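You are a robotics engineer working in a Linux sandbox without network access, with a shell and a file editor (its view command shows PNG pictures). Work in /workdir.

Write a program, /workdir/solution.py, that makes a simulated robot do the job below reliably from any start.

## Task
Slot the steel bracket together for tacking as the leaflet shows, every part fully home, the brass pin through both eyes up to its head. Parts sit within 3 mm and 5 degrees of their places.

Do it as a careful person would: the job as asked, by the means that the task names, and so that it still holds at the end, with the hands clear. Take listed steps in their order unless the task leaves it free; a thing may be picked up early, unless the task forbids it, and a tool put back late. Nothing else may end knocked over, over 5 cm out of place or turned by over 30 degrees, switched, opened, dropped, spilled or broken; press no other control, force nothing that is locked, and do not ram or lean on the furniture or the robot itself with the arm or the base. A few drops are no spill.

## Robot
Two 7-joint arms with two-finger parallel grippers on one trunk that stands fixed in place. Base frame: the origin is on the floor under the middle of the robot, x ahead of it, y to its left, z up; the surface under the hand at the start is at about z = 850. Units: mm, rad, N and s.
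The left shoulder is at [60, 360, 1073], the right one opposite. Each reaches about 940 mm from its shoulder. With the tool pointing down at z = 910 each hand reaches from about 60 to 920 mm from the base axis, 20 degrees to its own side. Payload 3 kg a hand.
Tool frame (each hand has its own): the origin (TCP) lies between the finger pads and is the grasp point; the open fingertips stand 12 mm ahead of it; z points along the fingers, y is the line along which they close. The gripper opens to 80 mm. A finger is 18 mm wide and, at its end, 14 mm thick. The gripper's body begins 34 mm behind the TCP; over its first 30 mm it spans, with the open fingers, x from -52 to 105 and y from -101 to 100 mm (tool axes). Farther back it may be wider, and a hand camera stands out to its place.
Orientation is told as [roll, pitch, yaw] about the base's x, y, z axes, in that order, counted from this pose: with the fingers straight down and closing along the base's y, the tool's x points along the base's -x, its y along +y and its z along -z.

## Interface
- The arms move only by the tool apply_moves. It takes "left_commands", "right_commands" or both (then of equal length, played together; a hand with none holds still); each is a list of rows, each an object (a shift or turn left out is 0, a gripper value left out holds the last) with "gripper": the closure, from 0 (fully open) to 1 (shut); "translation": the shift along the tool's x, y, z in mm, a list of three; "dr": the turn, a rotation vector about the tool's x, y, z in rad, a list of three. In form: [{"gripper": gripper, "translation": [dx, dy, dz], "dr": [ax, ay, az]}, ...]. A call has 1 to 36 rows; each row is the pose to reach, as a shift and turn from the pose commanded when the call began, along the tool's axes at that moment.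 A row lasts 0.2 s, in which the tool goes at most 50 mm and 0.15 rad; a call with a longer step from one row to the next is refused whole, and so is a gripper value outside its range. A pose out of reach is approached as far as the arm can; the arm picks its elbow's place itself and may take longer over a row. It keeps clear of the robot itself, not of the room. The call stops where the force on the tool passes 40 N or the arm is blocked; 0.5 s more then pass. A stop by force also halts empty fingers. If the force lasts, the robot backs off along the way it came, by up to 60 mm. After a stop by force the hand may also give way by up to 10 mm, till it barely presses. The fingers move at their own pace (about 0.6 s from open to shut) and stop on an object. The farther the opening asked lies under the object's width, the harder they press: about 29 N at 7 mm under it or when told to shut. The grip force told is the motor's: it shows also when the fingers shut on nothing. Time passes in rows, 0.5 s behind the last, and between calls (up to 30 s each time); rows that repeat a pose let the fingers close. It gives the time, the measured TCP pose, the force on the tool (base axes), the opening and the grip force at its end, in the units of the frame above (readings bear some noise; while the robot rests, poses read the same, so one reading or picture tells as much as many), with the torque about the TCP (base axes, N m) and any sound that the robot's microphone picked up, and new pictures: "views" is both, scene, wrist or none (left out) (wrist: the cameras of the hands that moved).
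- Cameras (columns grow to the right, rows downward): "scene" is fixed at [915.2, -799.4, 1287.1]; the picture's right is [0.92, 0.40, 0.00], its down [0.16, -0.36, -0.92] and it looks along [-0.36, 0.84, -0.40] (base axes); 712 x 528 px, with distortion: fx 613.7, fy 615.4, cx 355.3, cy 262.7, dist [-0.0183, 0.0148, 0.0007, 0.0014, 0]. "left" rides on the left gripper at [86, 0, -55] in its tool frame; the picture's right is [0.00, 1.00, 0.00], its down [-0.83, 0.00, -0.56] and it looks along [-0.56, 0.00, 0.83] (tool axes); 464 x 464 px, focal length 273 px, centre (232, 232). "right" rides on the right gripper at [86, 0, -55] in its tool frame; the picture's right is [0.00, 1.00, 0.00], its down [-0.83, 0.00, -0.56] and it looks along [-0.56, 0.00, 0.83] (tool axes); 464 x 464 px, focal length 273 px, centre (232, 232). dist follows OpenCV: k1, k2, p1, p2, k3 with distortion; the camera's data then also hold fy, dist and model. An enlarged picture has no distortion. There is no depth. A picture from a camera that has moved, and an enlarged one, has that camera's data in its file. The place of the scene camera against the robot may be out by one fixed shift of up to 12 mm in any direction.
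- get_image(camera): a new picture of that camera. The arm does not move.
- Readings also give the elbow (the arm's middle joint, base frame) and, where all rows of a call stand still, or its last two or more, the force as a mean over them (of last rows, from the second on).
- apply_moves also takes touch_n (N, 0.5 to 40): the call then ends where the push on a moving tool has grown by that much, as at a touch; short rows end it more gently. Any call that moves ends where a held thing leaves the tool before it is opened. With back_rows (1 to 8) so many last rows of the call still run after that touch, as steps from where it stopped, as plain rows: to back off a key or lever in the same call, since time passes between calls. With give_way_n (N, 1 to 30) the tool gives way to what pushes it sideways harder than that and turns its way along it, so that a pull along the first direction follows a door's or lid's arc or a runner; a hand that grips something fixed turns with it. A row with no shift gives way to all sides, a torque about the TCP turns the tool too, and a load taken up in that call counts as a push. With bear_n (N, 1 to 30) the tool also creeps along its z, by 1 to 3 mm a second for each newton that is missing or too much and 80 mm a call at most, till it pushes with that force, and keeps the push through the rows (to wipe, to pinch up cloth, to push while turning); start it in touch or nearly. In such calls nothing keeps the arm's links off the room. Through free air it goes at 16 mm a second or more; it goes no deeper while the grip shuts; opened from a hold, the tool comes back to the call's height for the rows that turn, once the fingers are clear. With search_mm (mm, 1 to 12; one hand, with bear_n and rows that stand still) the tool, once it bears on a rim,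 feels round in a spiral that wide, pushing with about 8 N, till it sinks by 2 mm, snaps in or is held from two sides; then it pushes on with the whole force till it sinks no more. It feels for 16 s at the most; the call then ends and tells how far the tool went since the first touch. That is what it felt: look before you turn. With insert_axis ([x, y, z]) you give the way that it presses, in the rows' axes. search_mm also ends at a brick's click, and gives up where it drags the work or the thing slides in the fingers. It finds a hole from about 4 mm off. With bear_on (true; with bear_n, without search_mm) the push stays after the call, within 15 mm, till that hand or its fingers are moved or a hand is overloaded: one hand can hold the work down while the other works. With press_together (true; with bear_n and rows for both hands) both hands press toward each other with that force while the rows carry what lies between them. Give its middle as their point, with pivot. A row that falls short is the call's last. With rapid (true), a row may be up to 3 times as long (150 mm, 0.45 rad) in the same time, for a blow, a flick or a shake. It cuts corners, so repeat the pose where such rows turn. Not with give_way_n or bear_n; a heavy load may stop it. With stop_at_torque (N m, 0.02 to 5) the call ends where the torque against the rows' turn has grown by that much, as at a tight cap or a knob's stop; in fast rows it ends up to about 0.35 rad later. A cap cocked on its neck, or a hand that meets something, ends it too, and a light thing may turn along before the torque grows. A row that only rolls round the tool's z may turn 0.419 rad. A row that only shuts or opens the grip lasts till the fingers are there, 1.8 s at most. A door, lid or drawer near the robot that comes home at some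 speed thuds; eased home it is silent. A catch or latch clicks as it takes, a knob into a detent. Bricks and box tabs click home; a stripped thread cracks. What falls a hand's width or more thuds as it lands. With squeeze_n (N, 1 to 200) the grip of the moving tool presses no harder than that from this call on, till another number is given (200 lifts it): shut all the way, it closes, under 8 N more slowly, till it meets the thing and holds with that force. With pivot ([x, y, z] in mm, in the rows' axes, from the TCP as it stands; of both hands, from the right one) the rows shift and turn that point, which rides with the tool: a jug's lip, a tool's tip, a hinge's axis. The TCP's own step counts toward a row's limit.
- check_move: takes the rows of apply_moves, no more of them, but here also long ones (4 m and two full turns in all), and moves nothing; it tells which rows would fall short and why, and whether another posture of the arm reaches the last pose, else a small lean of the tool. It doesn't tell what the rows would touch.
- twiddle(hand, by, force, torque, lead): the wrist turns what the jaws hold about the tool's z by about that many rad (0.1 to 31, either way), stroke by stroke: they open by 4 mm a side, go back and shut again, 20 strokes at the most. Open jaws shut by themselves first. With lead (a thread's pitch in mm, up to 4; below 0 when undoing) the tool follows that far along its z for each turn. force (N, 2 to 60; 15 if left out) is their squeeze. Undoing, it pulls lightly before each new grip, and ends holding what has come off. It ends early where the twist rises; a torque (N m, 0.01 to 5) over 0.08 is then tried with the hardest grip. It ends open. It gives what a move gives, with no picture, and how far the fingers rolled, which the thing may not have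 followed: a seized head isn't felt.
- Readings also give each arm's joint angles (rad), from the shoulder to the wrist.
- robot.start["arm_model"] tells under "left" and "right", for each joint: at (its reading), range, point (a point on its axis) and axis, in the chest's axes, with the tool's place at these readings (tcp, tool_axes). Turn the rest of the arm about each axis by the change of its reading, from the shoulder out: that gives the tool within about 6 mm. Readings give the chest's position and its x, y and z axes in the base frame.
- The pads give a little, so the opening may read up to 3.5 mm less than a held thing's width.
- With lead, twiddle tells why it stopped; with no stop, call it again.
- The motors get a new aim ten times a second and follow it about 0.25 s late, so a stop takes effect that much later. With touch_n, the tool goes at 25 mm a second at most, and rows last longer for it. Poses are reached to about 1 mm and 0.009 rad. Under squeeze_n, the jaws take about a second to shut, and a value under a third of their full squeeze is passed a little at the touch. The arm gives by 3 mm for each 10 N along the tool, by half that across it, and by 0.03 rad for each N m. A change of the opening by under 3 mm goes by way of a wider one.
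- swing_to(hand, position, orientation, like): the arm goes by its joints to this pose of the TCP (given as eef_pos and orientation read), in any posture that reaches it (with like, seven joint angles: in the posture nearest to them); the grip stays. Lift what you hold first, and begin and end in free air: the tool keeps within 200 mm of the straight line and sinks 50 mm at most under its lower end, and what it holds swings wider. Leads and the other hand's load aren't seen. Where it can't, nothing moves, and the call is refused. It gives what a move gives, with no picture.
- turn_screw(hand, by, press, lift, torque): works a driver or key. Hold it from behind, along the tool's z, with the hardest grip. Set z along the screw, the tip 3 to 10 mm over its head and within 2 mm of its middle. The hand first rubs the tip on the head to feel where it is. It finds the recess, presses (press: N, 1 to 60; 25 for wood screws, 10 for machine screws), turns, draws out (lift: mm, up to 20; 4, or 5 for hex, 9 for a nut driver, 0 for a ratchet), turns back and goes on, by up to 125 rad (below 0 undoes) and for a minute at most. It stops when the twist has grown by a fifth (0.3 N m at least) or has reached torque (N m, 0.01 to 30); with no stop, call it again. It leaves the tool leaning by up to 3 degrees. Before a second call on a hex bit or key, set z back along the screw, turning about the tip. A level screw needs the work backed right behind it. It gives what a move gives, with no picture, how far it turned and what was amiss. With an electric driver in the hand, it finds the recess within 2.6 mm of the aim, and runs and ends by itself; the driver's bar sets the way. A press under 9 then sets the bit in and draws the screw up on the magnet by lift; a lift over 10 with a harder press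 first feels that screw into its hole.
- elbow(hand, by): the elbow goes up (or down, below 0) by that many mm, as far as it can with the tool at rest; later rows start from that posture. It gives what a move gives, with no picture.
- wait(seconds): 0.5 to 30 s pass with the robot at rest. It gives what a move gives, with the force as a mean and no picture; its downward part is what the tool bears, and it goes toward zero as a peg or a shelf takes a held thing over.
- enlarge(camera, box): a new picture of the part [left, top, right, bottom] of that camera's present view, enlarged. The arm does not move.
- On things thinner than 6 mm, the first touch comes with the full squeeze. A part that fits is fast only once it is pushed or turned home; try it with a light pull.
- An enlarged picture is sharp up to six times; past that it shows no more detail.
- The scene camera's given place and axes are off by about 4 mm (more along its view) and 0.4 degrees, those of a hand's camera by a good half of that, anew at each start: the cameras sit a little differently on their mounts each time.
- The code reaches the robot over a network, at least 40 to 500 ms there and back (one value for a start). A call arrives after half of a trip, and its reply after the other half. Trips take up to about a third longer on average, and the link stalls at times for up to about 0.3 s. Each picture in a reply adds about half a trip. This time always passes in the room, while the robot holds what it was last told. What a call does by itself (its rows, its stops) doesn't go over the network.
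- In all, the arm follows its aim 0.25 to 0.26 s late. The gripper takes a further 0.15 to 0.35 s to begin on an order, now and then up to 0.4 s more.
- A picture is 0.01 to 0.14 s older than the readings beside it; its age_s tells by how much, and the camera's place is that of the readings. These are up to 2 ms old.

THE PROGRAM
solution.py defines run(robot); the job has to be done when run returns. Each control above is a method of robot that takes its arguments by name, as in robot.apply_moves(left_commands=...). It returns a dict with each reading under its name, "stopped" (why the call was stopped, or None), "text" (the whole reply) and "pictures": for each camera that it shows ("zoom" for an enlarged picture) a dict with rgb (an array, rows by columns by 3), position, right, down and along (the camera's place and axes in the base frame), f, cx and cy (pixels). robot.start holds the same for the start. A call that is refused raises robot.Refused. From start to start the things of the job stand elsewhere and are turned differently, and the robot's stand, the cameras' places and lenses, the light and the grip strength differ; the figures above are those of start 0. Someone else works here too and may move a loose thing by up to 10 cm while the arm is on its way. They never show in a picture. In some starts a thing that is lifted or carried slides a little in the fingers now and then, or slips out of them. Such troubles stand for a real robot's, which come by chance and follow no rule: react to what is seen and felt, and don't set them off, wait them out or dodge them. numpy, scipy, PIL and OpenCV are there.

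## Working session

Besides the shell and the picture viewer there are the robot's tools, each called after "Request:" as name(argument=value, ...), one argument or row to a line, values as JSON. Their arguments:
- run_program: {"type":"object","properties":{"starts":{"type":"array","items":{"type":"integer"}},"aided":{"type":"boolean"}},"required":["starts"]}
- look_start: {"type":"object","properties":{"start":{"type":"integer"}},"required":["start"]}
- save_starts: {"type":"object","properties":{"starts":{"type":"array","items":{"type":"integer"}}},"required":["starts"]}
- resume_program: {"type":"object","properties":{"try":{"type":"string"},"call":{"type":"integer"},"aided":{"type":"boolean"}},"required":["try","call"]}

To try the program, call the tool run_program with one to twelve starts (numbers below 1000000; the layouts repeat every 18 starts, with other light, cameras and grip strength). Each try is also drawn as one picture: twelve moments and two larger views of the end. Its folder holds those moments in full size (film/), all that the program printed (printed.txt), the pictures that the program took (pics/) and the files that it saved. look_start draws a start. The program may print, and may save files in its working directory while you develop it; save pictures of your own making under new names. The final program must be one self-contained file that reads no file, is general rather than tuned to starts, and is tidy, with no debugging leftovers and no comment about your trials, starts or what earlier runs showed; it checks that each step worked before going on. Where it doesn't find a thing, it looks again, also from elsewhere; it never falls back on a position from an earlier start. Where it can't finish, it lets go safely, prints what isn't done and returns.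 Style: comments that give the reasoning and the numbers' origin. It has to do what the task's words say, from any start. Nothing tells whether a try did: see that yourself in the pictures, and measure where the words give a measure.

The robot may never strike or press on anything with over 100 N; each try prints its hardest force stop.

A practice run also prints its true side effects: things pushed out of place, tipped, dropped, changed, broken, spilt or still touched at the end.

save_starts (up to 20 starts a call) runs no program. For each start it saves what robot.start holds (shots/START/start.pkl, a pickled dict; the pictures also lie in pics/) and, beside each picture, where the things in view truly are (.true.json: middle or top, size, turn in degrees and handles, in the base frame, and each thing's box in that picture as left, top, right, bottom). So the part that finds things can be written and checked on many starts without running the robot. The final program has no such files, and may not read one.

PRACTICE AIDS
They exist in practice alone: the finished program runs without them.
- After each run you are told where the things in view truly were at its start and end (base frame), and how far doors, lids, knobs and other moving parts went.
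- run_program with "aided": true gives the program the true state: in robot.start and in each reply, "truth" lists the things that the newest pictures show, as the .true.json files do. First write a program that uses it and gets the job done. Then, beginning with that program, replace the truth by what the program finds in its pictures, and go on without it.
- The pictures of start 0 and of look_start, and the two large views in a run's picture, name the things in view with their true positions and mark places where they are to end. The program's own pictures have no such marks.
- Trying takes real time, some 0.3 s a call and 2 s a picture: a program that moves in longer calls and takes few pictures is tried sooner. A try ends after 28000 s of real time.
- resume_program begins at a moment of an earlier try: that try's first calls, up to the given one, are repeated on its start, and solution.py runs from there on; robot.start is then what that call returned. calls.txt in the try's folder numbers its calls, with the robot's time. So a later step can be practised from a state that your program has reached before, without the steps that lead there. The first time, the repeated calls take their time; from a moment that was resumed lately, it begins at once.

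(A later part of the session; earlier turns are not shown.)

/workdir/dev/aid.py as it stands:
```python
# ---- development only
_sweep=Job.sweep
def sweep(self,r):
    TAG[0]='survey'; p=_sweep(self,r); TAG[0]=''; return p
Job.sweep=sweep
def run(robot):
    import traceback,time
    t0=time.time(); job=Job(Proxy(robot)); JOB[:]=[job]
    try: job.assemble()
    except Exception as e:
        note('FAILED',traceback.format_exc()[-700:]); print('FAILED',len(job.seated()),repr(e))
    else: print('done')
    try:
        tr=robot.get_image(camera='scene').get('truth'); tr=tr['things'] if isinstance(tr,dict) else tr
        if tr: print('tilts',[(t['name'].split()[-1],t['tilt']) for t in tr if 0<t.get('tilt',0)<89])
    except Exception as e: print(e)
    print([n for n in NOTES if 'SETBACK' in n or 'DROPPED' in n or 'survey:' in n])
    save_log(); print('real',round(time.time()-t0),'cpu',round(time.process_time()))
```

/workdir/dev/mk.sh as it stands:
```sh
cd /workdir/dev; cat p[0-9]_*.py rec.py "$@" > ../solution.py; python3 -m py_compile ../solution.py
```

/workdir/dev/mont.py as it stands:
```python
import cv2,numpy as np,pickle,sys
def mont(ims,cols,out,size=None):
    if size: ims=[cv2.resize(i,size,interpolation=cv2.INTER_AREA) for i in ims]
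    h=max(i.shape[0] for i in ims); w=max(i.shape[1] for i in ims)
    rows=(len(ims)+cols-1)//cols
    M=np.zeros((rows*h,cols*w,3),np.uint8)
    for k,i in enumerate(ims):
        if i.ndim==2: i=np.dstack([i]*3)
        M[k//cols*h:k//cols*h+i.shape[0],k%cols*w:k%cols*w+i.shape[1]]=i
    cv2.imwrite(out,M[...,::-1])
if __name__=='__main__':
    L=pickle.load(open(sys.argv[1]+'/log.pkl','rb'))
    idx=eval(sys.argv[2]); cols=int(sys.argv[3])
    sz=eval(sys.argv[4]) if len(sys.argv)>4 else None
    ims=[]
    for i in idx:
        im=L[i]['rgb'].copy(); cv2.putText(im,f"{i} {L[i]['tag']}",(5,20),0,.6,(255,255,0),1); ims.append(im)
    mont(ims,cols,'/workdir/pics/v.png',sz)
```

```bash
cd /workdir/dev; cat p1_geom.py p2_models.py p5_arm.py
```

```text
import collections
import copy
import functools
import itertools

import cv2
import numpy as np
from scipy.optimize import least_squares
from scipy.spatial.transform import Rotation

# ---------------------------------------------------------------------------
# Poses: 4 x 4 matrices, mm and rad.
# ---------------------------------------------------------------------------
PI = np.pi
UP = np.array([0.0, 0.0, 1.0])
inv = np.linalg.inv
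norm = np.linalg.norm


def unit(v):
    return np.asarray(v, float) / max(norm(v), 1e-9)


def wrap(angle, period=2 * PI):
    return (angle + period / 2) % period - period / 2


def shift(x=0.0, y=0.0, z=0.0):
    T = np.eye(4)
    T[:3, 3] = x, y, z
    return T


def turn(x=0.0, y=0.0, z=0.0):
    """The pose that turns by this rotation vector."""
    T = np.eye(4)
    T[:3, :3] = cv2.Rodrigues(np.array([x, y, z], float))[0]
    return T


def flat(x, y, z, yaw=0.0):
    return shift(x, y, z) @ turn(z=yaw)


def from_twist(v):
    T = turn(*v[3:])
    T[:3, 3] = v[:3]
    return T


def to_twist(T):
    return np.r_[T[:3, 3], Rotation.from_matrix(T[:3, :3]).as_rotvec()]


def apply(T, points):
    return np.asarray(points, float) @ T[:3, :3].T + T[:3, 3]


def heading(T):
    return np.arctan2(T[1, 0], T[0, 0])


def level(angle):
    return np.array([np.cos(angle), np.sin(angle), 0.0])


def widened(points, margin):
    """The corners of the points' box, grown by the margin."""
    return np.array(list(itertools.product(*zip(points.min(0) - margin, points.max(0) + margin))))


def raised(T, height):
    return shift(z=height) @ T


# ---------------------------------------------------------------------------
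# Solids. Everything is built from prisms, which serve both to predict the
# edges in a picture and to measure the room that the hand has.
# ---------------------------------------------------------------------------
def rectangle(w, h, x=0.0, y=0.0):
    return np.array([[-w, -h], [w, -h], [w, h], [-w, h]]) / 2 + [x, y]


def circle(diameter, x=0.0, y=0.0, n=24):
    a = np.arange(n) * 2 * PI / n
    # The polygon straddles the circle, so that it is not too small on average.
    return np.c_[np.cos(a), np.sin(a)] * diameter / 2 * (1 + (PI / n) ** 2 / 3) + [x, y]


def mirrored(half):
    """A whole outline from its right half, listed from the bottom up."""
    half = np.array(half, float)
    return np.vstack([half, half[::-1] * [-1, 1]])


class Prism:
    """An anticlockwise outline with holes, drawn out along z of its own frame.

    ends: which ends (-1 low, 1 high) show as edges; step, across: the spacing of edge points.
    """

    def __init__(self, outline, low, high, holes=(), frame=None, step=2.5, across=None, ends=(-1, 1)):
        self.low, self.high, self.ends = low, high, ends
        rings = [np.array(outline, float)] + [np.array(h, float)[::-1] for h in holes]
        self.a = np.vstack(rings)
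        self.b = np.vstack([np.roll(r, -1, 0) for r in rings])
        corner, other = np.r_[self.a.min(0), low], np.r_[self.a.max(0), high]
        self.middle, self.half = (corner + other) / 2, (other - corner) / 2
        self.frame, self.edges = np.eye(4), self._edge_samples(rings, step, across or step)
        if frame is not None:
            self._move(frame)

    def _edge_samples(self, rings, step, across):
        """Rows of point, tangent, the two faces' normals and 1 for a real crease."""
        rows = []
        for ring in rings:
            sides = np.roll(ring, -1, 0) - ring
            tangents = np.c_[sides / norm(sides, axis=1)[:, None], np.zeros(len(ring))]
            normals = np.cross(tangents, UP)
            for i, (corner, side) in enumerate(zip(ring, sides)):
                count = max(1, round(norm(side) / step))
                for s in (np.arange(count) + 0.5) / count:
                    for end in self.ends:
                        z = self.high if end > 0 else self.low
                        rows.append([*(corner + s * side), z, *tangents[i], *(end * UP), *normals[i], 1])
                count = max(1, round((self.high - self.low) / across))
                crease = normals[i] @ normals[i - 1] < 0.85
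                for s in (np.arange(count) + 0.5) / count:
                    z = self.low + s * (self.high - self.low)
                    rows.append([*corner, z, *UP, *normals[i - 1], *normals[i], crease])
        return np.array(rows)

    def _move(self, T):
        self.frame, self.edges = T @ self.frame, self.edges.copy()
        for k in (0, 3, 6, 9):
            self.edges[:, k:k + 3] = self.edges[:, k:k + 3] @ T[:3, :3].T
        self.edges[:, :3] += T[:3, 3]
        return self

    def moved(self, T):
        return copy.copy(self)._move(T)

    def _inside(self, xy):
        a, b, y = self.a, self.b, xy[:, 1:]
        across = a[:, 0] + (y - a[:, 1]) * (b[:, 0] - a[:, 0]) / (b[:, 1] - a[:, 1] + 1e-12)
        return (((a[:, 1] > y) != (b[:, 1] > y)) & (xy[:, :1] < across)).sum(1) % 2 == 1

    def hides(self, T, eye, points):
        """Which points lie behind this prism (its body at T) as seen from the eye."""
        back = inv(T @ self.frame)
        eye = apply(back, eye)
        ray = apply(back, points) - eye + 1e-9
        t0, t1 = (self.middle - self.half - eye) / ray, (self.middle + self.half - eye) / ray
        enter = np.maximum(np.minimum(t0, t1).max(1), 0)
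        leave = np.minimum(np.maximum(t0, t1).min(1), 1)
        hidden = enter < leave
        k = np.flatnonzero(hidden)
        if len(k):
            # Within the bounding box the ray is a segment in the outline's plane.
            p = eye[:2] + ray[k, :2] * enter[k, None]
            d = ray[k, :2] * (leave - enter)[k, None]
            e, w = self.b - self.a, self.a - p[:, None]
            den = d[:, :1] * e[:, 1] - d[:, 1:] * e[:, 0] + 1e-12
            s = (w[..., 0] * e[:, 1] - w[..., 1] * e[:, 0]) / den
            u = (w[..., 0] * d[:, 1:] - w[..., 1] * d[:, :1]) / den
            crosses = ((s > 0) & (s < 1) & (u >= 0) & (u <= 1)).any(1)
            hidden[k] = crosses | self._inside(p + d / 2)
        return hidden

    def distance(self, T, points, limit):
        """Signed distances of points from this prism, exact where under the limit."""
        p = apply(inv(T @ self.frame), points)
        outside = np.abs(p - self.middle) - self.half
        result = np.maximum(np.maximum(outside[:, 0], outside[:, 1]), outside[:, 2])
        k = np.flatnonzero(result < limit)
        if len(k):
            e, w = self.b - self.a, p[k, None, :2] - self.a
            s = np.clip((w * e).sum(2) / (e * e).sum(1), 0, 1)
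            d = np.sqrt(((w - s[..., None] * e) ** 2).sum(2).min(1))
            d = np.where(self._inside(p[k, :2]), -d, d)
            h = outside[k, 2]
            result[k] = np.where((d > 0) & (h > 0), np.hypot(d, h), np.maximum(d, h))
        return result


def joined(bodies):
    """One shape of several bodies (a shape and its pose), in the frame of the first."""
    back = inv(bodies[0][1])
    return [prism.moved(back @ T) for shape, T in bodies for prism in shape]


def block(sx, sy, low, high, x=0.0, y=0.0, step=2.5):
    return Prism(rectangle(sx, sy, x, y), low, high, step=step)


# ---------------------------------------------------------------------------
# The kit. Sizes are in mm, measured in enlarged pictures of the parts; the
# places are those of the leaflet's view from above. Each slot and hole is 1 mm
# larger than what goes into it.
# ---------------------------------------------------------------------------
TABLE_Z = 850.0
SHEET = 6.0     # webs, ribs, gussets and lugs
SLAB = 8.0      # foot plate and deck
TAB = 7.5       # how far tabs and the boss's spigot stand out
LEAD = 1.5      # chamfer on tabs and notches, in the sheet's plane only
HEIGHT = 50.0   # webs and ribs, without tabs
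EYE = 24.0      # the lugs' eyes above the deck
RIB_X, WEB_Y, TAB_X, GUSSET_X, LUG_X = 44.0, 18.0, 22.0, 66.0, 16.0
HOLE = np.array([78.0, 42.0])


def tab(x, width, z, out):
    """Outline of a tab on the edge at z, pointing up (1) or down (-1), left to right."""
    left, right, end = x - width / 2, x + width / 2, z + out * TAB
    return [(left, z), (left, end - out * LEAD), (left + LEAD, end),
            (right - LEAD, end), (right, end - out * LEAD), (right, z)]


def notch(x, z, inward):
    """Outline of a halving notch, left to right."""
    left, right, end = x - 3.5, x + 3.5, z + inward * HEIGHT / 2
    return [(left - LEAD, z), (left, z + inward * LEAD), (left, end),
            (right, end), (right, z + inward * LEAD), (right + LEAD, z)]


def sheet(outline, holes=()):
    """An upright part: x along it, y across it, z up from the edge that it stands on."""
    return [Prism(outline, -SHEET / 2, SHEET / 2, holes, turn(x=PI / 2), step=2.0, across=1.0)]


WEB_SLOTS = [rectangle(17, 7, sx * TAB_X, sy * WEB_Y) for sx in (-1, 1) for sy in (-1, 1)]
WEB_TOP = notch(0, HEIGHT, -1)[3:] + tab(TAB_X, 16, HEIGHT, 1) + notch(RIB_X, HEIGHT, -1)
LUG_TOP = [(20 * np.cos(a), EYE + 20 * np.sin(a)) for a in np.linspace(0, PI, 17)]
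ALONG_X = turn(y=PI / 2)
SHAPES = {
    # z = 0 on its upper face
    "plate": [Prism(rectangle(200, 130), -SLAB, 0, WEB_SLOTS
                    + [rectangle(23, 7, s * GUSSET_X) for s in (-1, 1)]
                    + [circle(17, *s * HOLE) for s in (-1, 1)], step=3.0)],
    "web": sheet(mirrored(tab(TAB_X, 16, 0, -1) + [(60, 0), (60, HEIGHT)] + WEB_TOP[::-1])),
    "rib": sheet(mirrored(notch(WEB_Y, 0, 1) + [(52, 0), (52, 10), (28, HEIGHT)])),
    # x = 0 in the middle of its tab, the toe toward +x
    "gusset": sheet([(-19, 0)] + tab(0, 22, 0, -1) + [(21, 0), (21, 17.6), (-5, 44), (-19, 44)]),
    "lug": sheet([(-20, 0)] + tab(0, 20, 0, -1) + [(20, 0)] + LUG_TOP, [circle(13, 0, EYE)]),
    # z = 0 on its lower face
    "deck": [Prism(rectangle(124, 56), 0, SLAB,
                   WEB_SLOTS + [rectangle(7, 21, s * LUG_X) for s in (-1, 1)])],
    # z = 0 at the shoulder, the spigot below
    "boss": [Prism(circle(24), 0, 13.5, [circle(11, n=16)]), Prism(circle(16, n=16), -TAB, 0)],
    # x = 0 at the shoulder, the shank along +x; its last 6 mm are a cone
    "pin": [Prism(circle(19.5), -19.4, 0, frame=ALONG_X, across=1.5),
            Prism(circle(11.6), 0, 41, frame=ALONG_X, across=1.5, ends=()),
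            Prism(circle(7.5, n=12), 45, 47, frame=ALONG_X, step=1.0, ends=(1,))],
}

# The rack has z = 0 on its board. A row of long parts and a row of short ones
# stand between wooden rails, 45 mm apart.
BOARD = 12.0
RACK_HALF = (120.0, 170.0)
LONG_X, SHORT_X, FIRST_Y, PITCH = -45.0, 80.0, -145.0, 45.0
RACKED = (
    [("web", shift(LONG_X, FIRST_Y + PITCH * i, TAB)) for i in (0, 1)]
    + [("rib", shift(LONG_X, FIRST_Y + PITCH * i, 0)) for i in (2, 3, 4)]
    + [("gusset", shift(SHORT_X, FIRST_Y + PITCH * i, TAB)) for i in (0, 1)]
    + [("lug", shift(SHORT_X, FIRST_Y + PITCH * i, TAB)) for i in (2, 3)]
    + [("deck", shift(LONG_X, 105, 10)), ("pin", flat(86, 147, 10, PI))])
RAIL_LENGTH = {"web": 100, "rib": 90, "gusset": 36, "lug": 36}
SHAPES["rack"] = (
    [block(2 * RACK_HALF[0], 2 * RACK_HALF[1], -BOARD, 0, step=5.0)]
    + [block(RAIL_LENGTH[kind], 5, 0, 12, T[0, 3], T[1, 3] + side * 6, step=5.0)
       for kind, T in RACKED if kind in RAIL_LENGTH for side in (-1, 1)]
    + [Prism(rectangle(32, 32, SHORT_X, y), 0, 8, [circle(18, SHORT_X, y)]) for y in (37, 93)])
# The leaflet is an A3 sheet that leans back by 27 degrees; its frame is in the middle of
# its foot line, with y toward its back.
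LEAFLET_FACE = turn(x=PI / 2 - 0.47)
SHAPES["leaflet"] = [Prism(rectangle(420, 297, 0, 148.5), -2, 0, frame=LEAFLET_FACE, step=8.0)]
# The bare table, in the rack's frame: from its edges at this x and y to the leaflet, and to the
# bench's own clamp and work, which are up to 195 mm high. The hands keep out of there.
EDGE_X, EDGE_Y, FIXTURES_X = -130.0, -450.0, 425.0
SHAPES["fixtures"] = [block(300, 260, -BOARD, 195 - BOARD, FIXTURES_X + 150, -130, step=15.0)]
SHAPES["kit"] = joined([(SHAPES["rack"], np.eye(4))] + [(SHAPES[kind], T) for kind, T in RACKED])

# The leaflet's steps: each kind of part with its seats in the plate's frame. The
# bracket looks the same after half a turn, so the pin may go in from either end.
HALF_TURNS = [turn(), turn(z=PI)]
SEATS = {
    "web": [half @ shift(y=WEB_Y) for half in HALF_TURNS],
    "rib": [flat(x, 0, 0, PI / 2) for x in (0, RIB_X, -RIB_X)],
    "gusset": [half @ shift(GUSSET_X) for half in HALF_TURNS],
    "boss": [half @ shift(*HOLE) for half in HALF_TURNS],
    "deck": [shift(z=HEIGHT)],
    "lug": [flat(x, 0, HEIGHT + SLAB, PI / 2) for x in (LUG_X, -LUG_X)],
    "pin": [half @ shift(-LUG_X - SHEET / 2, 0, HEIGHT + SLAB + EYE) for half in HALF_TURNS],
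}
COUNT = {"web": 2, "rib": 3, "gusset": 2, "boss": 2, "deck": 1, "lug": 2, "pin": 1}
# The turns after which a part fits its seat again.
SYMMETRIES = {kind: HALF_TURNS for kind in ("web", "rib", "deck", "lug")}
SYMMETRIES.update(gusset=[turn()], pin=[turn()], boss=[turn(z=k * PI / 12) for k in range(24)])


class Thing:
    def __init__(self, kind, T):
        self.kind, self.shape, self.T = kind, SHAPES[kind], T
        self.seat = None        # one of SEATS, once it is home
        self.origin = T         # where it was last taken from
        self.edges = np.vstack([prism.edges[:, :3] for prism in self.shape])

    @property
    def body(self):
        return self.shape, self.T

    @property
    def points(self):
        return apply(self.T, self.edges)

    @property
    def middle(self):
        return apply(self.T, (self.edges.min(0) + self.edges.max(0)) / 2)

    @property
    def place(self):
        return self.T[:3, 3]


# ---------------------------------------------------------------------------
# The arms.
# ---------------------------------------------------------------------------
DOWN = np.diag([-1.0, 1.0, -1.0, 1.0])     # the tool at orientation [0, 0, 0]
FULL_GAP = 80.0
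TIP = 12.0              # fingertips ahead of the TCP
LENS = shift(85.6, 0, -54.7) @ turn(y=-0.597) @ turn(z=PI / 2)     # the camera on the hand, nominally
STRETCH = 692.0         # shoulder to wrist: check_move finds the arm stretched at 695


def tool_down(x, y, z, yaw, lean=(0.0, 0.0)):
    """A tool pose. lean: the way that the fingers point off the vertical, its length in rad."""
    return shift(x, y, z) @ turn(lean[1], -lean[0]) @ turn(z=yaw) @ DOWN


@functools.lru_cache(maxsize=None)
def fingers(gap):
    """Both fingers in the tool frame: the pad, and the shank that slants outward behind it."""
    side = [(0, TIP), (0, -7), (9, -22), (9, -35), (26, -35), (26, -22), (14.5, -7), (14.5, TIP)]
    outline = np.array(side, float) + [gap / 2, 0]
    frame = np.array([[0, 0, 1, 0], [1, 0, 0, 0], [0, 1, 0, 0], [0, 0, 0, 1.0]])
    return [Prism(outline, -9, 9, frame=half @ frame, step=4.0) for half in HALF_TURNS]


# The rest of the hand, from the task's figures and side views: the body, the
# box on its back, the camera on its stalk, and the round flange.
HAND = [
    Prism([(19, -34), (-19, -34), (-27, -75), (-32, -130), (32, -130), (27, -75)], -101, 101,
          frame=turn(x=PI / 2), step=8.0),
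    block(26, 36, -82, -45, x=-40, step=8.0),
    Prism([(96, -50), (73, -67), (28, -88), (28, -100), (85, -87), (109, -70)], -14, 14,
          frame=turn(x=PI / 2), step=8.0),
    Prism(circle(110, n=12), -200, -105, step=25.0)]


class Trouble(Exception):
    """A step did not work; the message says how."""


class Arm:
    def __init__(self, robot, side):
        self.robot, self.side = robot, side
        start = robot.start
        self.shoulder = np.array(start["chest position"]) + (
            np.array(start["arm_model"][side]["point"][0]) @ np.array(start["chest axes"]))
        # The last joint's range is lopsided; this is its middle, as a turn from the arm's plane.
        self.mid_twist = 0.78 if side == "right" else -0.78
        self.mount = np.eye(4)
        self.calibrated = False
        self.part = None        # the thing in the fingers
        self.grip = None        # and its pose in the tool frame
        self.bias = np.zeros(3)
        self._read(start)
        self.aim = self.pose    # rows count from the commanded pose, so it is kept here
        self._align(Picture(start["pictures"][side], self.mount), 1.0)

    def _read(self, reply):
        def get(name):
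            return reply[f"{self.side}_{name}"]
        self.pose = shift(*(get("eef_pos") + self.bias))
        self.pose[:3, :3] = Rotation.from_euler("xyz", get("orientation")).as_matrix()
        self.pose = self.pose @ DOWN
        self.force = np.array(reply.get(f"{self.side}_mean force", get("wrist_force")), float)
        self.gap = float(get("finger_gap"))
        if self.part:
            self.part.T = self.pose @ self.grip

    def _align(self, picture, share):
        """The pose reading is about 1 mm out against the camera's place, which is the finer of the two."""
        tool = picture.given @ inv(LENS)
        change = share * (tool[:3, 3] - self.pose[:3, 3])
        self.bias, self.aim, self.pose = self.bias + change, shift(*change) @ self.aim, tool
        if self.part:
            self.part.T = self.pose @ self.grip

    # -- reach ---------------------------------------------------------------
    def posture(self, T):
        """Wrist point, forearm direction, mm of stretch to spare, rad of twist to spare.

        Lengths are those of arm_model: upper arm 327, forearm 393, the wrist
        point 207 behind the TCP and 88 to the side. The elbow is taken to be up.
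        """
        z = T[:3, 2]
        behind = T[:3, 3] - 207 * z
        wrist = behind - 88 * unit((behind - self.shoulder) * [1, 1, 0])
        for _ in range(2):
            span = norm(wrist - self.shoulder)
            out = (wrist - self.shoulder) / span
            bend = np.arccos(np.clip((393 ** 2 + span ** 2 - 327 ** 2) / (2 * 393 * span), -1, 1))
            forearm = np.cos(bend + 0.21) * out - np.sin(bend + 0.21) * unit(UP - out[2] * out)
            link = unit(forearm - (forearm @ z) * z)
            wrist = behind - 88 * link
        twist = np.arctan2(-link @ T[:3, 1], -link @ T[:3, 0])
        span = norm(wrist - self.shoulder)
        # Near the robot's own trunk, or with the tool in line with the forearm, it moves badly.
        cramped = min(span - 280, 600 * (0.96 - forearm @ z))
        return wrist, forearm, min(STRETCH - span, cramped), 2.65 - abs(wrap(twist - self.mid_twist))

    def reaches(self, *poses):
        return all(min(self.posture(T)[2:]) >= 0 for T in poses)

    def bearing(self, point):
        """The angle of the level direction from the shoulder to the point."""
        return np.arctan2(point[1] - self.shoulder[1], point[0] - self.shoulder[0])

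    def distance(self, points):
        return norm(np.asarray(points)[..., :2] - self.shoulder[:2], axis=-1)

    def drawn_in(self, T):
        """The pose, moved toward the shoulder as far as the arm's length asks."""
        for _ in range(3):
            wrist = self.posture(T)[0]
            excess = norm(wrist - self.shoulder) - STRETCH
            if excess <= 0:
                break
            T = shift(*-(excess + 1) * level(self.bearing(wrist))) @ T
        return T

    def coordinates(self, T):
        """Position, yaw and lean, with the yaw counted so that it never crosses the joint's stop."""
        z = T[:3, 2]
        lean = unit(z[:2]) * np.arccos(np.clip(-z[2], -1, 1))
        yaw = heading(inv(turn(lean[1], -lean[0])) @ T @ DOWN)
        middle = self.bearing(T[:3, 3] - 207 * z) + self.mid_twist
        return np.r_[T[:3, 3], middle + wrap(yaw - middle), lean]

    # -- moving --------------------------------------------------------------
    def play(self, poses, gap=None, pressing=False, **options):
        """One call through these poses. Returns why it was stopped, or None."""
        rows = []
        for T in poses:
            twist = to_twist(inv(self.aim) @ T)
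            rows.append({"translation": twist[:3].tolist(), "dr": twist[3:].tolist()})
        if gap is not None:
            rows[0]["gripper"] = float(np.clip(1 - gap / FULL_GAP, 0, 1))
        try:
            reply = self.robot.apply_moves(**{f"{self.side}_commands": rows}, **options)
        except self.robot.Refused as refusal:
            return f"refused: {refusal}"
        self._read(reply)
        self.reply = reply
        # The motors' aim moves in steps of 1 mm and 0.009 rad. Small differences are those
        # steps and are averaged; after a stop or a large difference the reading is the aim,
        # unless the arm is being made to give.
        error = to_twist(inv(poses[-1]) @ self.pose)
        share = np.full(6, 0.25)
        if pressing and not reply["stopped"]:
            share[:] = 0
        elif norm(error[3:]) > 0.015:
            share[:] = 1
        elif reply["stopped"] or "bear_n" in options or norm(error[:3]) > 2:
            share[:3] = 1
        self.aim = poses[-1] @ from_twist(share * error)
        return reply["stopped"]

    def path(self, waypoints, step):
        """Poses through the waypoints, with a gentle start and end to each leg."""
        poses, here = [], self.coordinates(self.aim)
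        for T in waypoints:
            there = self.coordinates(T)
            d = there - here
            length = max(norm(d[:3]) / step, norm(d[3:]) / 0.13)
            count = int(np.ceil(length + 1)) if length > 0.5 else 1
            speeds = np.ones(count)
            speeds[[0, -1]] = 0.5
            for s in np.cumsum(speeds) / speeds.sum():
                c = here + s * d
                poses.append(tool_down(*c[:4], c[4:]))
            here = there
        return poses

    def move(self, *waypoints, step=40.0, rest=0, gap=None, **options):
        """Moves through the waypoints; `rest` more rows let the arm settle."""
        poses = self.path(waypoints, step)
        poses = [self.drawn_in(T) if step > 30 else T for T in poses[:-1]] + poses[-1:] * (1 + rest)
        for k in range(0, len(poses), 36):
            stopped = self.play(poses[k:k + 36], gap, **options)
            if stopped:
                return stopped
            if norm(self.pose[:3, 3] - poses[k:k + 36][-1][:3, 3]) > 15:
                return "the arm fell short"
        return None

    def set_gap(self, gap):
        self.play([self.aim], gap)

    # -- looking -------------------------------------------------------------
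    def view(self, T):
        """What the camera would show with the tool at T."""
        whole = self.robot.start["pictures"][self.side]
        blockers = [(fingers(round(self.gap)) + HAND[:1], T)]
        if self.part:
            blockers.append((self.part.shape, T @ self.grip))
        return View(T @ LENS, whole["f"], np.shape(whole["rgb"])[1::-1], self.mount, blockers)

    def picture(self, points=None):
        """A new picture; with points, enlarged as far as keeps them all in it."""
        view, box = self.view(self.pose), None
        if points is not None:
            size = view.size.min()
            uv = np.clip(view.project(points), 0, size)
            side = int(np.clip(np.ptp(uv, axis=0).max() + 24, size / 6, size))
            corner = np.clip((uv.min(0) + uv.max(0) - side) / 2, 0, size - side).astype(int)
            if side < 0.9 * size:
                box = [int(v) for v in (*corner, *(corner + side))]
        if box:
            data = self.robot.enlarge(camera=self.side, box=box)["pictures"]["zoom"]
        else:
            data = self.robot.get_image(camera=self.side)["pictures"][self.side]
        picture = Picture(data, self.mount)
        self._align(picture, 0.5)
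        picture.blockers = self.view(self.pose).blockers[:1]
        return picture

    def facing(self, point, distance, yaw, lean):
        """The tool pose that has the point in the middle of the picture."""
        R = tool_down(0, 0, 0, yaw, lean)
        return shift(*(point - apply(R @ LENS, [0, 0, distance]))) @ R
```

```bash
cd /workdir/dev; cat p3_vision.py p4_find.py rec.py mock.py
```

```text
# ---------------------------------------------------------------------------
# Vision: the edges of a solid are drawn into the pictures, and its pose is
# moved until they lie on the pictures' edges. A "body" is a shape and its pose.
# ---------------------------------------------------------------------------
FOUND = 0.38    # support: a true pose has 0.5 to 0.9 of its edges confirmed, a false one under 0.3


def edge_field(image):
    """Each pixel's edge as a vector at twice its angle (so that the sign of the
    contrast drops out), of length near 1 on the crest of any clear edge."""
    xx = yy = xy = 0
    # Steel against wood differs more in hue than in brightness.
    for channel in (image.mean(2), 1.5 * (image[..., 0] - image[..., 2])):
        gx, gy = (cv2.Sobel(channel, cv2.CV_32F, *d, scale=1 / 8) for d in ((1, 0), (0, 1)))
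        xx, yy, xy = xx + gx * gx, yy + gy * gy, xy + gx * gy
    energy = xx + yy + 1e-6
    noise = max(0.35 ** 2, float(np.percentile(energy, 40)))
    crest = energy / cv2.dilate(energy, np.ones((3, 3), np.uint8))
    return np.dstack([xx - yy, 2 * xy]) * (crest / (energy + 25 * noise))[..., None]


def doubled(normals):
    return np.c_[normals[:, 0] ** 2 - normals[:, 1] ** 2, 2 * normals[:, 0] * normals[:, 1]]


class View:
    """What a camera at this pose can show; blockers are the hand's own fingers."""

    def __init__(self, given, f, size, mount, blockers=()):
        self.given, self.mount = given, mount   # the pose as told, and its correction
        self.f, self.size, self.centre = f, np.array(size), np.array(size) / 2
        self.blockers = list(blockers)

    @property
    def pose(self):
        return self.given @ self.mount

    def project(self, points, pose=None):
        p = apply(inv(self.pose if pose is None else pose), points)
        return self.centre + self.f * p[..., :2] / np.maximum(p[..., 2:], 1.0)

    def shows(self, points, others=(), border=4):
        """Which points are inside the picture and not behind one of the other bodies."""
        uv, eye = self.project(points), self.pose[:3, 3]
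        seen = ((uv > border) & (uv < self.size - border)).all(1)
        for shape, T in list(others) + self.blockers:
            for prism in shape:
                k = np.flatnonzero(seen)
                seen[k] = ~prism.hides(T, eye, points[k])
        return seen


class Picture(View):
    def __init__(self, data, mount):
        u, _, vt = np.linalg.svd(np.column_stack([data["right"], data["down"], data["along"]]))
        given = shift(*data["position"])
        given[:3, :3] = u @ vt
        self.rgb = np.asarray(data["rgb"])
        super().__init__(given, float(data["f"]), self.rgb.shape[1::-1], mount)
        self.centre = np.array([data["cx"], data["cy"]], float)
        # The square root evens out the contrast of dark and light areas.
        self.image = cv2.GaussianBlur(16 * np.sqrt(self.rgb.astype(np.float32) + 4), (0, 0), 0.7)

    def field(self):
        return edge_field(self.image)

    def sample(self, uv, image=None):
        uv = uv.astype(np.float32) - 0.5     # pixel centres lie at half numbers
        return cv2.remap(self.image if image is None else image, uv[..., 0], uv[..., 1],
                         cv2.INTER_LINEAR, borderMode=cv2.BORDER_REPLICATE)


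class Edges:
    """The edges of a shape that one picture should show, as points with normals."""

    def __init__(self, picture, shape, T, others):
        self.picture = picture
        rows = np.vstack([prism.edges for prism in shape])
        to_eye = apply(inv(T), picture.pose[:3, 3]) - rows[:, :3]
        front1 = (rows[:, 6:9] * to_eye).sum(1) > 0
        front2 = (rows[:, 9:12] * to_eye).sum(1) > 0
        keep = (front1 != front2) | (front1 & (rows[:, 12] > 0))
        # An edge seen end on has no direction in the picture.
        keep &= np.abs((rows[:, 3:6] * to_eye).sum(1)) < 0.97 * norm(to_eye, axis=1)
        rows = rows[keep]
        lifted = apply(T, rows[:, :3] + 0.15 * (rows[:, 6:9] + rows[:, 9:12]))
        rows = rows[picture.shows(lifted, [(shape, T)] + list(others))]
        self.points = rows[:, :3]
        self.uv = picture.project(apply(T, self.points))
        along = picture.project(apply(T, self.points + 0.2 * rows[:, 3:6])) - self.uv
        length = norm(along, axis=1)[:, None] + 1e-9
        self.normal = along[:, ::-1] / length * [-1, 1]
        self.stride = along / length * np.clip(length * 2, 0.6, 3)
        self.scale = picture.f / apply(inv(picture.pose) @ T, self.points)[:, 2]    # px a mm

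    def offsets(self, T, pose=None):
        """How far (px) the edges move along their normals if the shape is at T."""
        return ((self.picture.project(apply(T, self.points), pose) - self.uv) * self.normal).sum(1)

    def weights(self, T, spans):
        """How much each point tells of a shift along the axes that have a span, from 0 to 1."""
        return norm([self.offsets(T @ shift(*axis)) / self.scale
                     for axis, span in zip(np.eye(3), spans) if span], axis=0)

    def match(self, spread):
        """The picture's edge within about `spread` mm of each point: its offset (px) and merit."""
        sigma = np.maximum(spread * self.scale, 1.2)[:, None]
        reach = int(np.clip(2.5 * np.median(sigma) + 3, 7, 60))
        steps = np.arange(-2 * reach - 1, 2 * reach + 2) / 2
        line = self.uv[:, None] + steps[:, None] * self.normal[:, None]
        colour = np.mean([self.picture.sample(line + k * self.stride[:, None])
                          for k in (-2, -1, 0, 1, 2)], 0)
        change, steps = colour[:, 2:] - colour[:, :-2], steps[1:-1]
        g = np.hypot(change.mean(2), 1.5 * (change[..., 0] - change[..., 2]))
        noise = max(0.35, float(np.percentile(g, 30)))
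        peak = np.zeros(g.shape, bool)
        peak[:, 1:-1] = (g[:, 1:-1] >= g[:, :-2]) & (g[:, 1:-1] > g[:, 2:])
        merit = peak * g ** 2 / (g ** 2 + (5 * noise) ** 2) * np.exp(-0.5 * (steps / sigma) ** 2)
        # A ripple on the flank of a stronger edge does not count.
        merit *= (g / (cv2.dilate(g, np.ones((1, 7), np.uint8)) + 1e-6)) ** 2
        rows, k = np.arange(len(g)), np.clip(merit.argmax(1), 1, g.shape[1] - 2)
        before, at, after = g[rows, k - 1], g[rows, k], g[rows, k + 1]
        fine = 0.25 * (before - after) / np.minimum(before - 2 * at + after, -1e-6)
        return steps[k] + np.clip(fine, -0.5, 0.5), merit[rows, k]


def edges_in(pictures, shape, T, others):
    found = [Edges(p, shape, T, others) for p in pictures]
    return [e for e in found if len(e.points) >= 4]


def search(pictures, shape, T, others, spans, step):
    """The best pose on a grid around T, and its mean edge score.

    spans: how far each of its six numbers may be out; step: the grid's width in mm.
    """
    radius = max(norm(prism.edges[:, :3], axis=1).max() for prism in shape)
    steps = [step] * 3 + [1.5 * step / radius] * 3
    axes = [np.arange(-round(s / d), round(s / d) + 1) * d for s, d in zip(spans, steps)]
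    twists = np.stack(np.meshgrid(*axes), -1).reshape(-1, 6)
    poses = np.tile(np.eye(4), (len(twists), 1, 1))
    poses[:, :3, :3] = Rotation.from_rotvec(twists[:, 3:]).as_matrix()
    poses[:, :3, 3] = twists[:, :3]
    poses = T @ poses
    total, count = np.zeros(len(poses)), 1
    for e in edges_in(pictures, shape, T, others):
        picture, thin = e.picture, 1 + len(e.points) * len(poses) // 2_000_000
        sigma = max(0.7, 0.5 * step * np.median(e.scale))
        field = cv2.GaussianBlur(picture.field, (0, 0), sigma) * np.hypot(1, 1.4 * sigma)
        seen = (inv(picture.pose) @ poses).astype(np.float32)
        p = e.points[::thin].astype(np.float32) @ seen[:, :3, :3].transpose(0, 2, 1) + seen[:, None, :3, 3]
        uv = picture.centre.astype(np.float32) + picture.f * p[..., :2] / np.maximum(p[..., 2:], 1)
        u, v = (np.clip(uv[..., k], 0, picture.size[k] - 1).astype(np.int32) for k in (0, 1))
        weights = e.weights(T, spans)
        total += thin * np.einsum("pnk,nk->p", field[v, u], (doubled(e.normal) * weights[:, None])[::thin])
        count += weights.sum()
    best = np.argmax(total - 1e-6 * norm(twists / steps, axis=1))
    return poses[best], total[best] / count


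def refine(pictures, shape, T, others, freedom, spreads=(1.0, 0.5, 0.3, 0.2)):
    """Draws the pose T onto the edges. freedom: how far each of its six numbers may be out."""
    start, freedom = T, np.maximum(freedom, 1e-5)
    for spread in spreads:
        sets = edges_in(pictures, shape, T, others)
        if not sets:
            break
        target, merit = np.concatenate([e.match(spread) for e in sets], axis=1)
        sigma = np.concatenate([np.maximum(spread * e.scale, 1.0) for e in sets]) * 0.6
        nudges = np.array([0.1, 0.1, 0.1, 0.002, 0.002, 0.002])
        J = np.column_stack([np.concatenate([e.offsets(T @ from_twist(d)) for e in sets])
                             for d in np.diag(nudges)]) / nudges
        so_far, step = to_twist(inv(start) @ T), np.zeros(6)
        for _ in range(6):
            weight = merit / sigma ** 2 / (1 + ((target - J @ step) / sigma) ** 2) ** 2
            step = np.linalg.solve(J.T @ (J * weight[:, None]) + np.diag(freedom ** -2.0),
                                   J.T @ (weight * target) - so_far / freedom ** 2)
        T = T @ from_twist(step)
    return T


def support(pictures, shape, T, others, spans=(1, 1, 1)):
    """The share of the shape's edges in view that the pictures confirm."""
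    confirmed, expected = 0, 10     # a handful of chance edges is no find
    for e in edges_in(pictures, shape, T, others):
        weights = e.weights(T, spans)
        confirmed, expected = confirmed + e.match(0.3)[1] @ weights, expected + weights.sum()
    return confirmed / expected


def exposure(views, shape, T, others):
    """The share of the shape's edge points that the views should show, about 0.4 at best; 600 count as all."""
    return sum(len(e.points) for e in edges_in(views, shape, T, others)) / min(600, sum(len(p.edges) for p in shape))


def fit(pictures, shape, T, others, spans, slack=(0.3, 0.3, 0.3, 0.001, 0.001, 0.001)):
    """The pose within the spans of T that suits the pictures best, and its support."""
    spans = np.array(spans, float)
    step = max(0.8, spans[:3].max() / 8)
    T = search(pictures, shape, T, others, spans, step)[0]
    if step > 1.3:
        T = search(pictures, shape, T, others, spans / 4, step / 2)[0]
    T = refine(pictures, shape, T, others, np.maximum(spans / 2, slack))
    return T, support(pictures, shape, T, others)


def in_plane(T, normal, slide, spin):
    """Spans for a body at T that can slide and spin in the plane with this normal."""
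    along = np.abs(normal @ T[:3, :3])
    along = along == along.max()
    return np.r_[~along * slide, along * spin]


def solve_mount(pictures, T, others):
    """The camera's true seat on the hand, from pictures of the plate (near T) from all sides."""
    shape, found = SHAPES["plate"], []
    for picture in pictures:
        own, quality = fit([picture], shape, T, others, (9, 9, 0, 0, 0, 0.03), (5, 5, 5, 0.02, 0.02, 0.02))
        if quality > FOUND:
            edges = Edges(picture, shape, own, others)
            found.append((edges, *edges.match(0.2)))
    if len(found) < 2:
        return None
    # Unknowns: the plate's x, y and yaw, and the mount, which the task puts at 2 to 3 mm
    # and a quarter of a degree out.
    expected = np.array([20, 20, 0.1, 2, 2, 2, 0.004, 0.004, 0.004])

    def plate(v):
        return T @ flat(v[0], v[1], 0, v[2])

    def residuals(v):
        return np.concatenate([v / expected] + [
            (e.offsets(plate(v), e.picture.given @ from_twist(v[3:])) - at) * np.sqrt(merit)
            for e, at, merit in found])
    v = least_squares(residuals, np.zeros(9), loss="soft_l1", f_scale=0.4, x_scale=expected).x
    return from_twist(v[3:]), plate(v)


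# ---------------------------------------------------------------------------
# Finding things anywhere on the table. The pictures are laid on a level chart,
# where what lies at the chart's height agrees between them and the lamps'
# reflections do not.
# ---------------------------------------------------------------------------
CELL = 2.0
CHART = np.stack(np.meshgrid(np.arange(200, 1100, CELL), np.arange(-620, 440, CELL)), -1)


def chart_points(z, thin=1):
    grid = CHART[::thin, ::thin]
    return np.dstack([grid, np.full(grid.shape[:2], z)])


def coverage(picture, z, others=()):
    """1 for the chart's cells that the picture shows, else 0."""
    points = chart_points(z, 2)
    seen = picture.shows(points.reshape(-1, 3), others).reshape(points.shape[:2]).astype(np.float32)
    return cv2.resize(cv2.erode(seen, np.ones((3, 3))), CHART.shape[1::-1], interpolation=cv2.INTER_NEAREST)


def peaks(score, apart, count):
    """The chart's best cells, at least this many mm apart."""
    score = score.copy()
    for _ in range(count):
        cell = np.unravel_index(score.argmax(), score.shape)
        if score[cell] <= 0:
            return
        yield cell
        score[norm(CHART - CHART[cell], axis=2) < apart] = 0


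def scan(pictures, prism, z, count=3):
    """Likely poses of a prism, alike after half a turn, whose upper face is level at z."""
    field, views = 0, 0.5
    for picture in pictures:
        seen = coverage(picture, z)
        field = field + edge_field(picture.sample(picture.project(chart_points(z)))) * seen[..., None]
        views = views + seen
    field = cv2.GaussianBlur(field / views[..., None], (0, 0), 1.3)
    outline = prism.edges[prism.edges[:, 8] > 0.5]
    radius = int(norm(outline[:, :2], axis=1).max() / CELL) + 2
    # From one yaw to the next, the outline moves by 3 cells at most.
    yaws, scores = np.linspace(0, PI, radius, endpoint=False), []
    for yaw in yaws:
        u, v = np.round(apply(turn(z=yaw), outline[:, :3])[:, :2] / CELL).astype(int).T + radius
        template = np.zeros((2 * radius + 1, 2 * radius + 1, 2), np.float32)
        np.add.at(template, (v, u), doubled(apply(turn(z=yaw), outline[:, 9:12])))
        scores.append(sum(cv2.filter2D(field[..., k], -1, template[..., k]) for k in (0, 1)))
    best = np.argmax(scores, axis=0)
    return [flat(*CHART[cell], z, yaws[best[cell]]) for cell in peaks(np.max(scores, axis=0), 20, count)]


def best_fit(pictures, shape, guesses, others, spans):
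    """The best of the guesses and its support, each fitted in the picture that shows most of it.

    One picture at a time, because a camera that is not yet calibrated puts them a few mm apart.
    """
    best = (None, 0.0)
    for T in guesses:
        sets = edges_in(pictures, shape, T, others)
        if sets:
            picture = max(sets, key=lambda e: np.minimum(e.scale, 1).sum()).picture
            T, quality = fit([picture], shape, T, others, spans)
            # A guess that is mostly hidden is easily confirmed by the edges of what hides it.
            best = max(best, (T, quality * min(1, 5 * exposure([picture], shape, T, others))), key=lambda f: f[1])
    return best


def knots(pictures, known, z):
    """Charts, at height z, of knots of edges that no known body explains, and of the brightness."""
    logs, views = 0, 1e-12
    for picture in pictures:
        # Reflections are blurred, so they hold little fine detail.
        grey = picture.image.mean(2)
        detail = cv2.GaussianBlur(np.abs(grey - cv2.GaussianBlur(grey, (0, 0), 1.2)), (0, 0), 1.0)
        field = picture.field * (detail / (detail + 3))[..., None]
        for k, (shape, T) in enumerate(known):
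            for e in edges_in([picture], shape, T, known[:k] + known[k + 1:]):
                half = e.normal[:, ::-1] * [1, -1] * 2.5 * e.scale[:, None]
                cv2.polylines(field, np.stack([e.uv - half, e.uv + half], 1).astype(np.int32), False, (0, 0), 3)
        layers = picture.sample(picture.project(chart_points(z)), np.dstack([field, norm(field, axis=2), grey]))
        layers = cv2.GaussianBlur(layers, (0, 0), 8 / CELL)
        # Edges that all run one way cancel here.
        knot = np.maximum(layers[..., 2] - norm(layers[..., :2], axis=2), 0)
        # The mean is a geometric one, so that the pictures have to agree. Far ones count for less.
        weight = coverage(picture, z, known) / ((chart_points(z) - picture.pose[:3, 3]) ** 2).sum(2)
        logs, views = logs + weight * np.log([knot + 0.005, layers[..., 3] / 255]), views + weight
    return np.exp(logs / views) * (views > 1e-9)


def resting_poses(kind):
    """The ways that a part can lie on the plane z = 0 with its middle over the origin, each with
    the span of yaw that it stands for."""
    yaws = [turn(z=k * PI / 8) for k in range(16)]
    if kind == "boss":
        return [(shift(z=TAB), 0), (shift(z=13.5) @ turn(x=PI), 0)] + [
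            (yaw @ shift(z=12) @ turn(y=PI / 2) @ shift(z=-3), 0) for yaw in yaws]
    if kind == "pin":   # on the rim of its head and the end of its shank
        return [(yaw @ shift(-13.5, 0, 10) @ turn(y=0.097), PI / 16) for yaw in yaws]
    if kind == "deck":
        return [(yaw, PI / 16) for yaw in yaws[:8]]
    return [(yaw @ shift(z=SHEET / 2) @ turn(x=side * PI / 2) @ shift(z=-22), PI / 16)
            for yaw in yaws for side in ((-1, 1) if kind == "gusset" else (1,))]


def recognise(pictures, kind, spot, floors, others):
    """The resting pose of such a part near the spot that suits the pictures best, and its support."""
    shape, found = SHAPES[kind], []
    span = max(11, 0.5 * max(norm(prism.half) for prism in shape))
    for floor, (pose, spin) in itertools.product(floors, resting_poses(kind)):
        T = shift(*spot[:2], floor) @ pose
        found.append(search(pictures, shape, T, others, in_plane(T, UP, span, spin), span / 8))
    found.sort(key=lambda f: -f[1])
    # It may rest a little aslant, on the edge of something.
    return max((fit(pictures, shape, T, others, (2, 2, 2, 0, 0, 0), (1, 1, 1, 0.08, 0.08, 0.08)) for T, _ in found[:4]),
               key=lambda f: f[1])


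# ---- development only: records every picture
import pickle as _pk
LOG=[]; TAG=['']; JOB=[]; LAST=[None]; NOTES=[]
def _fmt(v):
    if isinstance(v,np.ndarray): return np.array2string(v,max_line_width=200,formatter={'float_kind':lambda x:('%.3f'%x if abs(x)<.1 else '%.1f'%x)})
    if isinstance(v,(float,np.floating)): return '%.2f'%v
    return str(v)
def note(*a):
    NOTES.append(f'[{len(LOG)-1}] '+' '.join(map(_fmt,a)))
class Proxy:
    def __init__(s,r): s._r=r
    def __getattr__(s,n):
        v=getattr(s._r,n)
        if not callable(v) or isinstance(v,type): return v
        def f(**k):
            LAST[0]=v(**k); return LAST[0]
        return f
CENTRE={'web':(0,0,25),'rib':(0,0,25),'gusset':(1,0,18.25),'lug':(0,0,18.25),'deck':(0,0,4),'boss':(0,0,3.25),'pin':(13.5,0,0),'plate':(0,0,-4)}
_old_picture=Arm.picture
def _picture(self,points=None):
    p=_old_picture(self,points)
    g=p.given; p.index=len(LOG)
    tr=(LAST[0] or {}).get('truth'); tr=tr['things'] if isinstance(tr,dict) else tr
    LOG.append(dict(rgb=p.rgb,position=g[:3,3],right=g[:3,0],down=g[:3,1],along=g[:3,2],f=p.f,cx=p.centre[0],cy=p.centre[1],T=self.pose,gap=self.gap,cam=self.side,tag=TAG[0],mount=self.mount.copy(),bias=self.bias.copy(),keys=list(LAST[0] or ()),
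        things=[(t.kind,t.T.copy(),t is self.part) for t in JOB[0].things()] if JOB else [],truth=tr,time=(LAST[0] or {}).get('time_s')))
    if tr and self.part:
        c=apply(self.part.T,CENTRE[self.part.kind]); ts=[t for t in tr if self.part.kind in t['name']]
        if ts:
            t=min(ts,key=lambda t:norm(c-t['centre'])); e=(np.array(t['centre'])-c)@self.pose[:3,:3]
            if norm(e[[0,2]])>1.5 or (t['tilt']>1 and self.part.kind!='pin'): note('   TRUE in tool frame',e,'tilt',t['tilt'])
    return p
Arm.picture=_picture
def save_log():
    open('notes.txt','w').write('\n'.join(NOTES)+'\n'); _pk.dump(LOG,open('log.pkl','wb'))
# kinematic dry run of the planner on the saved layouts
from dbg import *
import json,time,traceback
NOTES=[]
def _f(v): return np.array2string(v,precision=1,suppress_small=True) if isinstance(v,np.ndarray) else ('%.2f'%v if isinstance(v,(float,np.floating)) else str(v))
def note(*a): NOTES.append(' '.join(map(_f,a)))
import dbg; dbg.note=note
class R: pass
def truth_of(n):
    out={}
    for f in glob.glob(f'/workdir/shots/{n}/pics/*.true.json'):
        d=json.load(open(f)); d=d['things'] if isinstance(d,dict) else d
        for t in d: out[t['name'],tuple(t['centre'])]=t
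    return list(out.values())
try: LEAF=pickle.load(open('/workdir/dev/leaf.pkl','rb'))
except Exception: LEAF={}
import os; SIGN=int(os.environ.get('SIGN',1))
def setup(n,rng=None):
    r=R(); r.start=pickle.load(open(f'/workdir/shots/{n}/start.pkl','rb')); self=Job(r)
    tr=truth_of(n); get=lambda k:[t for t in tr if k in t['name']]
    yaw=np.radians(get('web')[0]['yaw']); pin=get('pin')[0]
    T=flat(*pin['centre'][:2],862,yaw)@shift(-72.5,-147)
    self.rack=Thing('rack',T); self.leaflet=Thing('leaflet',T@LEAF.get(n,shift(190,190,-12))); self.fixtures=Thing('fixtures',T); self.clutter=np.zeros(CHART.shape[:2])
    t=get('foot')[0]; self.plate=Thing('plate',flat(*t['centre'][:2],858,np.radians(t['yaw'])))
    self.parts=[Thing(k,T@t) for k,t in RACKED]
    for t in get('boss'):
        if t['tilt']>45: self.parts.append(Thing('boss',flat(*t['centre'][:2],862,np.radians(t['yaw'])+SIGN*PI/2)@turn(y=-PI/2)@shift(z=-3.5)))
        else: self.parts.append(Thing('boss',shift(*t['centre'])@shift(z=-3.5)))
    assert len(get('boss'))==2,n
    return self
STAT=dict(rows=0,worst=99,reach=0)
JOB=[]
def play(self,poses,gap=None,pressing=False,**o):
    job=JOB[0]
    if gap is not None and gap>0: self.gap=gap
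    if gap==0: self.gap=job.want-1
    if 'bear_n' not in o and 'touch_n' not in o and CHECK:
        room=Room(job.things(self.part))
        for T in poses:
            r=room(self,T,self.gap); s=min(self.posture(T)[2:3])
            if r<0 and norm(T[:3,3]-self.pose[:3,3])>1 and not job.towing: NOTES.append('!! room %.1f at %s'%(r,T[:3,3].round())); STAT['worst']=min(STAT['worst'],r)
            if s<-4: NOTES.append('!! reach %.1f at %s'%(s,T[:3,3].round())); STAT['reach']=min(STAT['reach'],s)
    STAT['rows']+=len(poses)+3
    self.pose=self.aim=poses[-1]; self.reply={'stopped':None}
    if self.part: self.part.T=self.pose@self.grip
import os; CHECK=bool(os.environ.get("CHECK"))
Arm.play=play; Arm.picture=lambda self,points=None:None
Bench.sight=lambda self,p,thing,*a,**k: thing.T
Bench.sight_load=lambda *a,**k:None
def cal(self,arm): arm.calibrated=True
Bench.calibrate=cal
_pick=Job.grasp
def pick(self,thing,plan): self.want=plan.width; _pick(self,thing,plan)
Job.grasp=pick
_tow=Job.tow
def tow(self,*a):
    self.towing=True; _tow(self,*a); self.towing=False
Job.tow=tow; Job.towing=False
def lower(self,arm,home,*a): arm.play([home@inv(arm.grip)],touch_n=1); return True
Job.lower=Job.slide_pin=lower
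Job.bare=lambda s,spot:True
def dry(job,verbose=False):
    JOB[:]=[job]; NOTES.clear(); STAT.update(rows=0,worst=99,reach=0); t0=time.time(); err=''
    job.arms[0].calibrated=True
    try:
        for kind,count in COUNT.items():
            while len(job.seated(kind))<count:
                job.install(kind)
                if sum(n.startswith('set down') for n in NOTES)>6: raise Trouble('loop')
    except Trouble as e: err=repr(e)
    if verbose: print('\n'.join(n for n in NOTES if n.split()[0] in('PLAN','park','hook','!!','relay')))
    c=lambda k:sum(n.startswith(k) for n in NOTES)
    costs=[float(n.split()[3]) for n in NOTES if n.startswith('PLAN')]
    return f"{len(job.seated())} tows {c('hook ')} parks {c('park')} left {sum(' left' in n for n in NOTES if n.startswith('PLAN'))} maxcost {max(costs or [0]):.0f} plate {job.plate.place[:2].round()} {STAT['rows']*.2:.0f}s room {STAT['worst']:.0f} reach {STAT['reach']:.0f} cpu {time.time()-t0:.0f} {err}"
if __name__=='__main__':
    for n in eval(sys.argv[1]): print(n,dry(setup(n),len(sys.argv)>2),flush=True)
```

```bash
cd /workdir/dev; sh mk.sh aid.py; export OMP_NUM_THREADS=1 OPENBLAS_NUM_THREADS=1; (timeout 500 python3 mock.py "[17]" v > /tmp/m17.txt 2>&1 &) ; cat dbg.py; echo ok
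```

```text
import pickle,sys,glob
import numpy as np
np.set_printoptions(precision=3,suppress=True,linewidth=170)
for f in sorted(glob.glob('/workdir/dev/p[0-9]_*.py')): exec(compile(open(f).read(),f,'exec'))
from mont import mont
def overlay(p,bodies,others=(),k=1,dots=True):
    im=cv2.resize(p.rgb,None,fx=k,fy=k,interpolation=cv2.INTER_CUBIC) if k!=1 else p.rgb.copy()
    for i,(sh,T) in enumerate(bodies):
        e=Edges(p,sh,T,list(others)+[b for j,b in enumerate(bodies) if j!=i])
        if len(e.points)<1: continue
        d,m=e.match(.25)
        for uv,mm in zip(e.uv,m):
            cv2.circle(im,tuple(int(v) for v in np.round((uv*k-.5)*16)),14,(0,255,0) if mm>.4 else (255,0,0),-1,cv2.LINE_AA,4)
    return im
def rectified(p,T,xr,yr,s,gridstep=10):
    xs=np.arange(xr[0],xr[1],1/s); ys=np.arange(yr[1],yr[0],-1/s)
    X,Y=np.meshgrid(xs,ys); uv=p.project(apply(T,np.stack([X,Y,0*X],-1)))
    im=p.sample(uv,p.rgb).copy(); g=im.copy()
    for x in np.arange(np.ceil(xr[0]/gridstep)*gridstep,xr[1],gridstep):
        u=int(round((x-xr[0])*s)); cv2.line(g,(u,0),(u,9999),(0,255,255)); cv2.putText(im,'%d'%x,(u+1,10),0,.33,(255,255,0))
    for y in np.arange(np.ceil(yr[0]/gridstep)*gridstep,yr[1],gridstep):
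        v=int(round((yr[1]-y)*s)); cv2.line(g,(0,v),(9999,v),(0,255,255)); cv2.putText(im,'%d'%y,(1,v-1),0,.33,(255,255,0))
    return (im*.8+g*.2).astype(np.uint8)
def load(run):
    import glob
    d=glob.glob('/workdir/runs/%03d_*'%run)[0]
    return pickle.load(open(d+'/log.pkl','rb'))
def pic(L,i,mount=None):
    d=L[i]; p=Picture(d,d['mount'] if mount is None else mount); p.tool=d['T']; p.blockers=[(fingers(round(d['gap']))+HAND[:1],d['T'])]
    return p
def note(*a): print(*a)
ok
```

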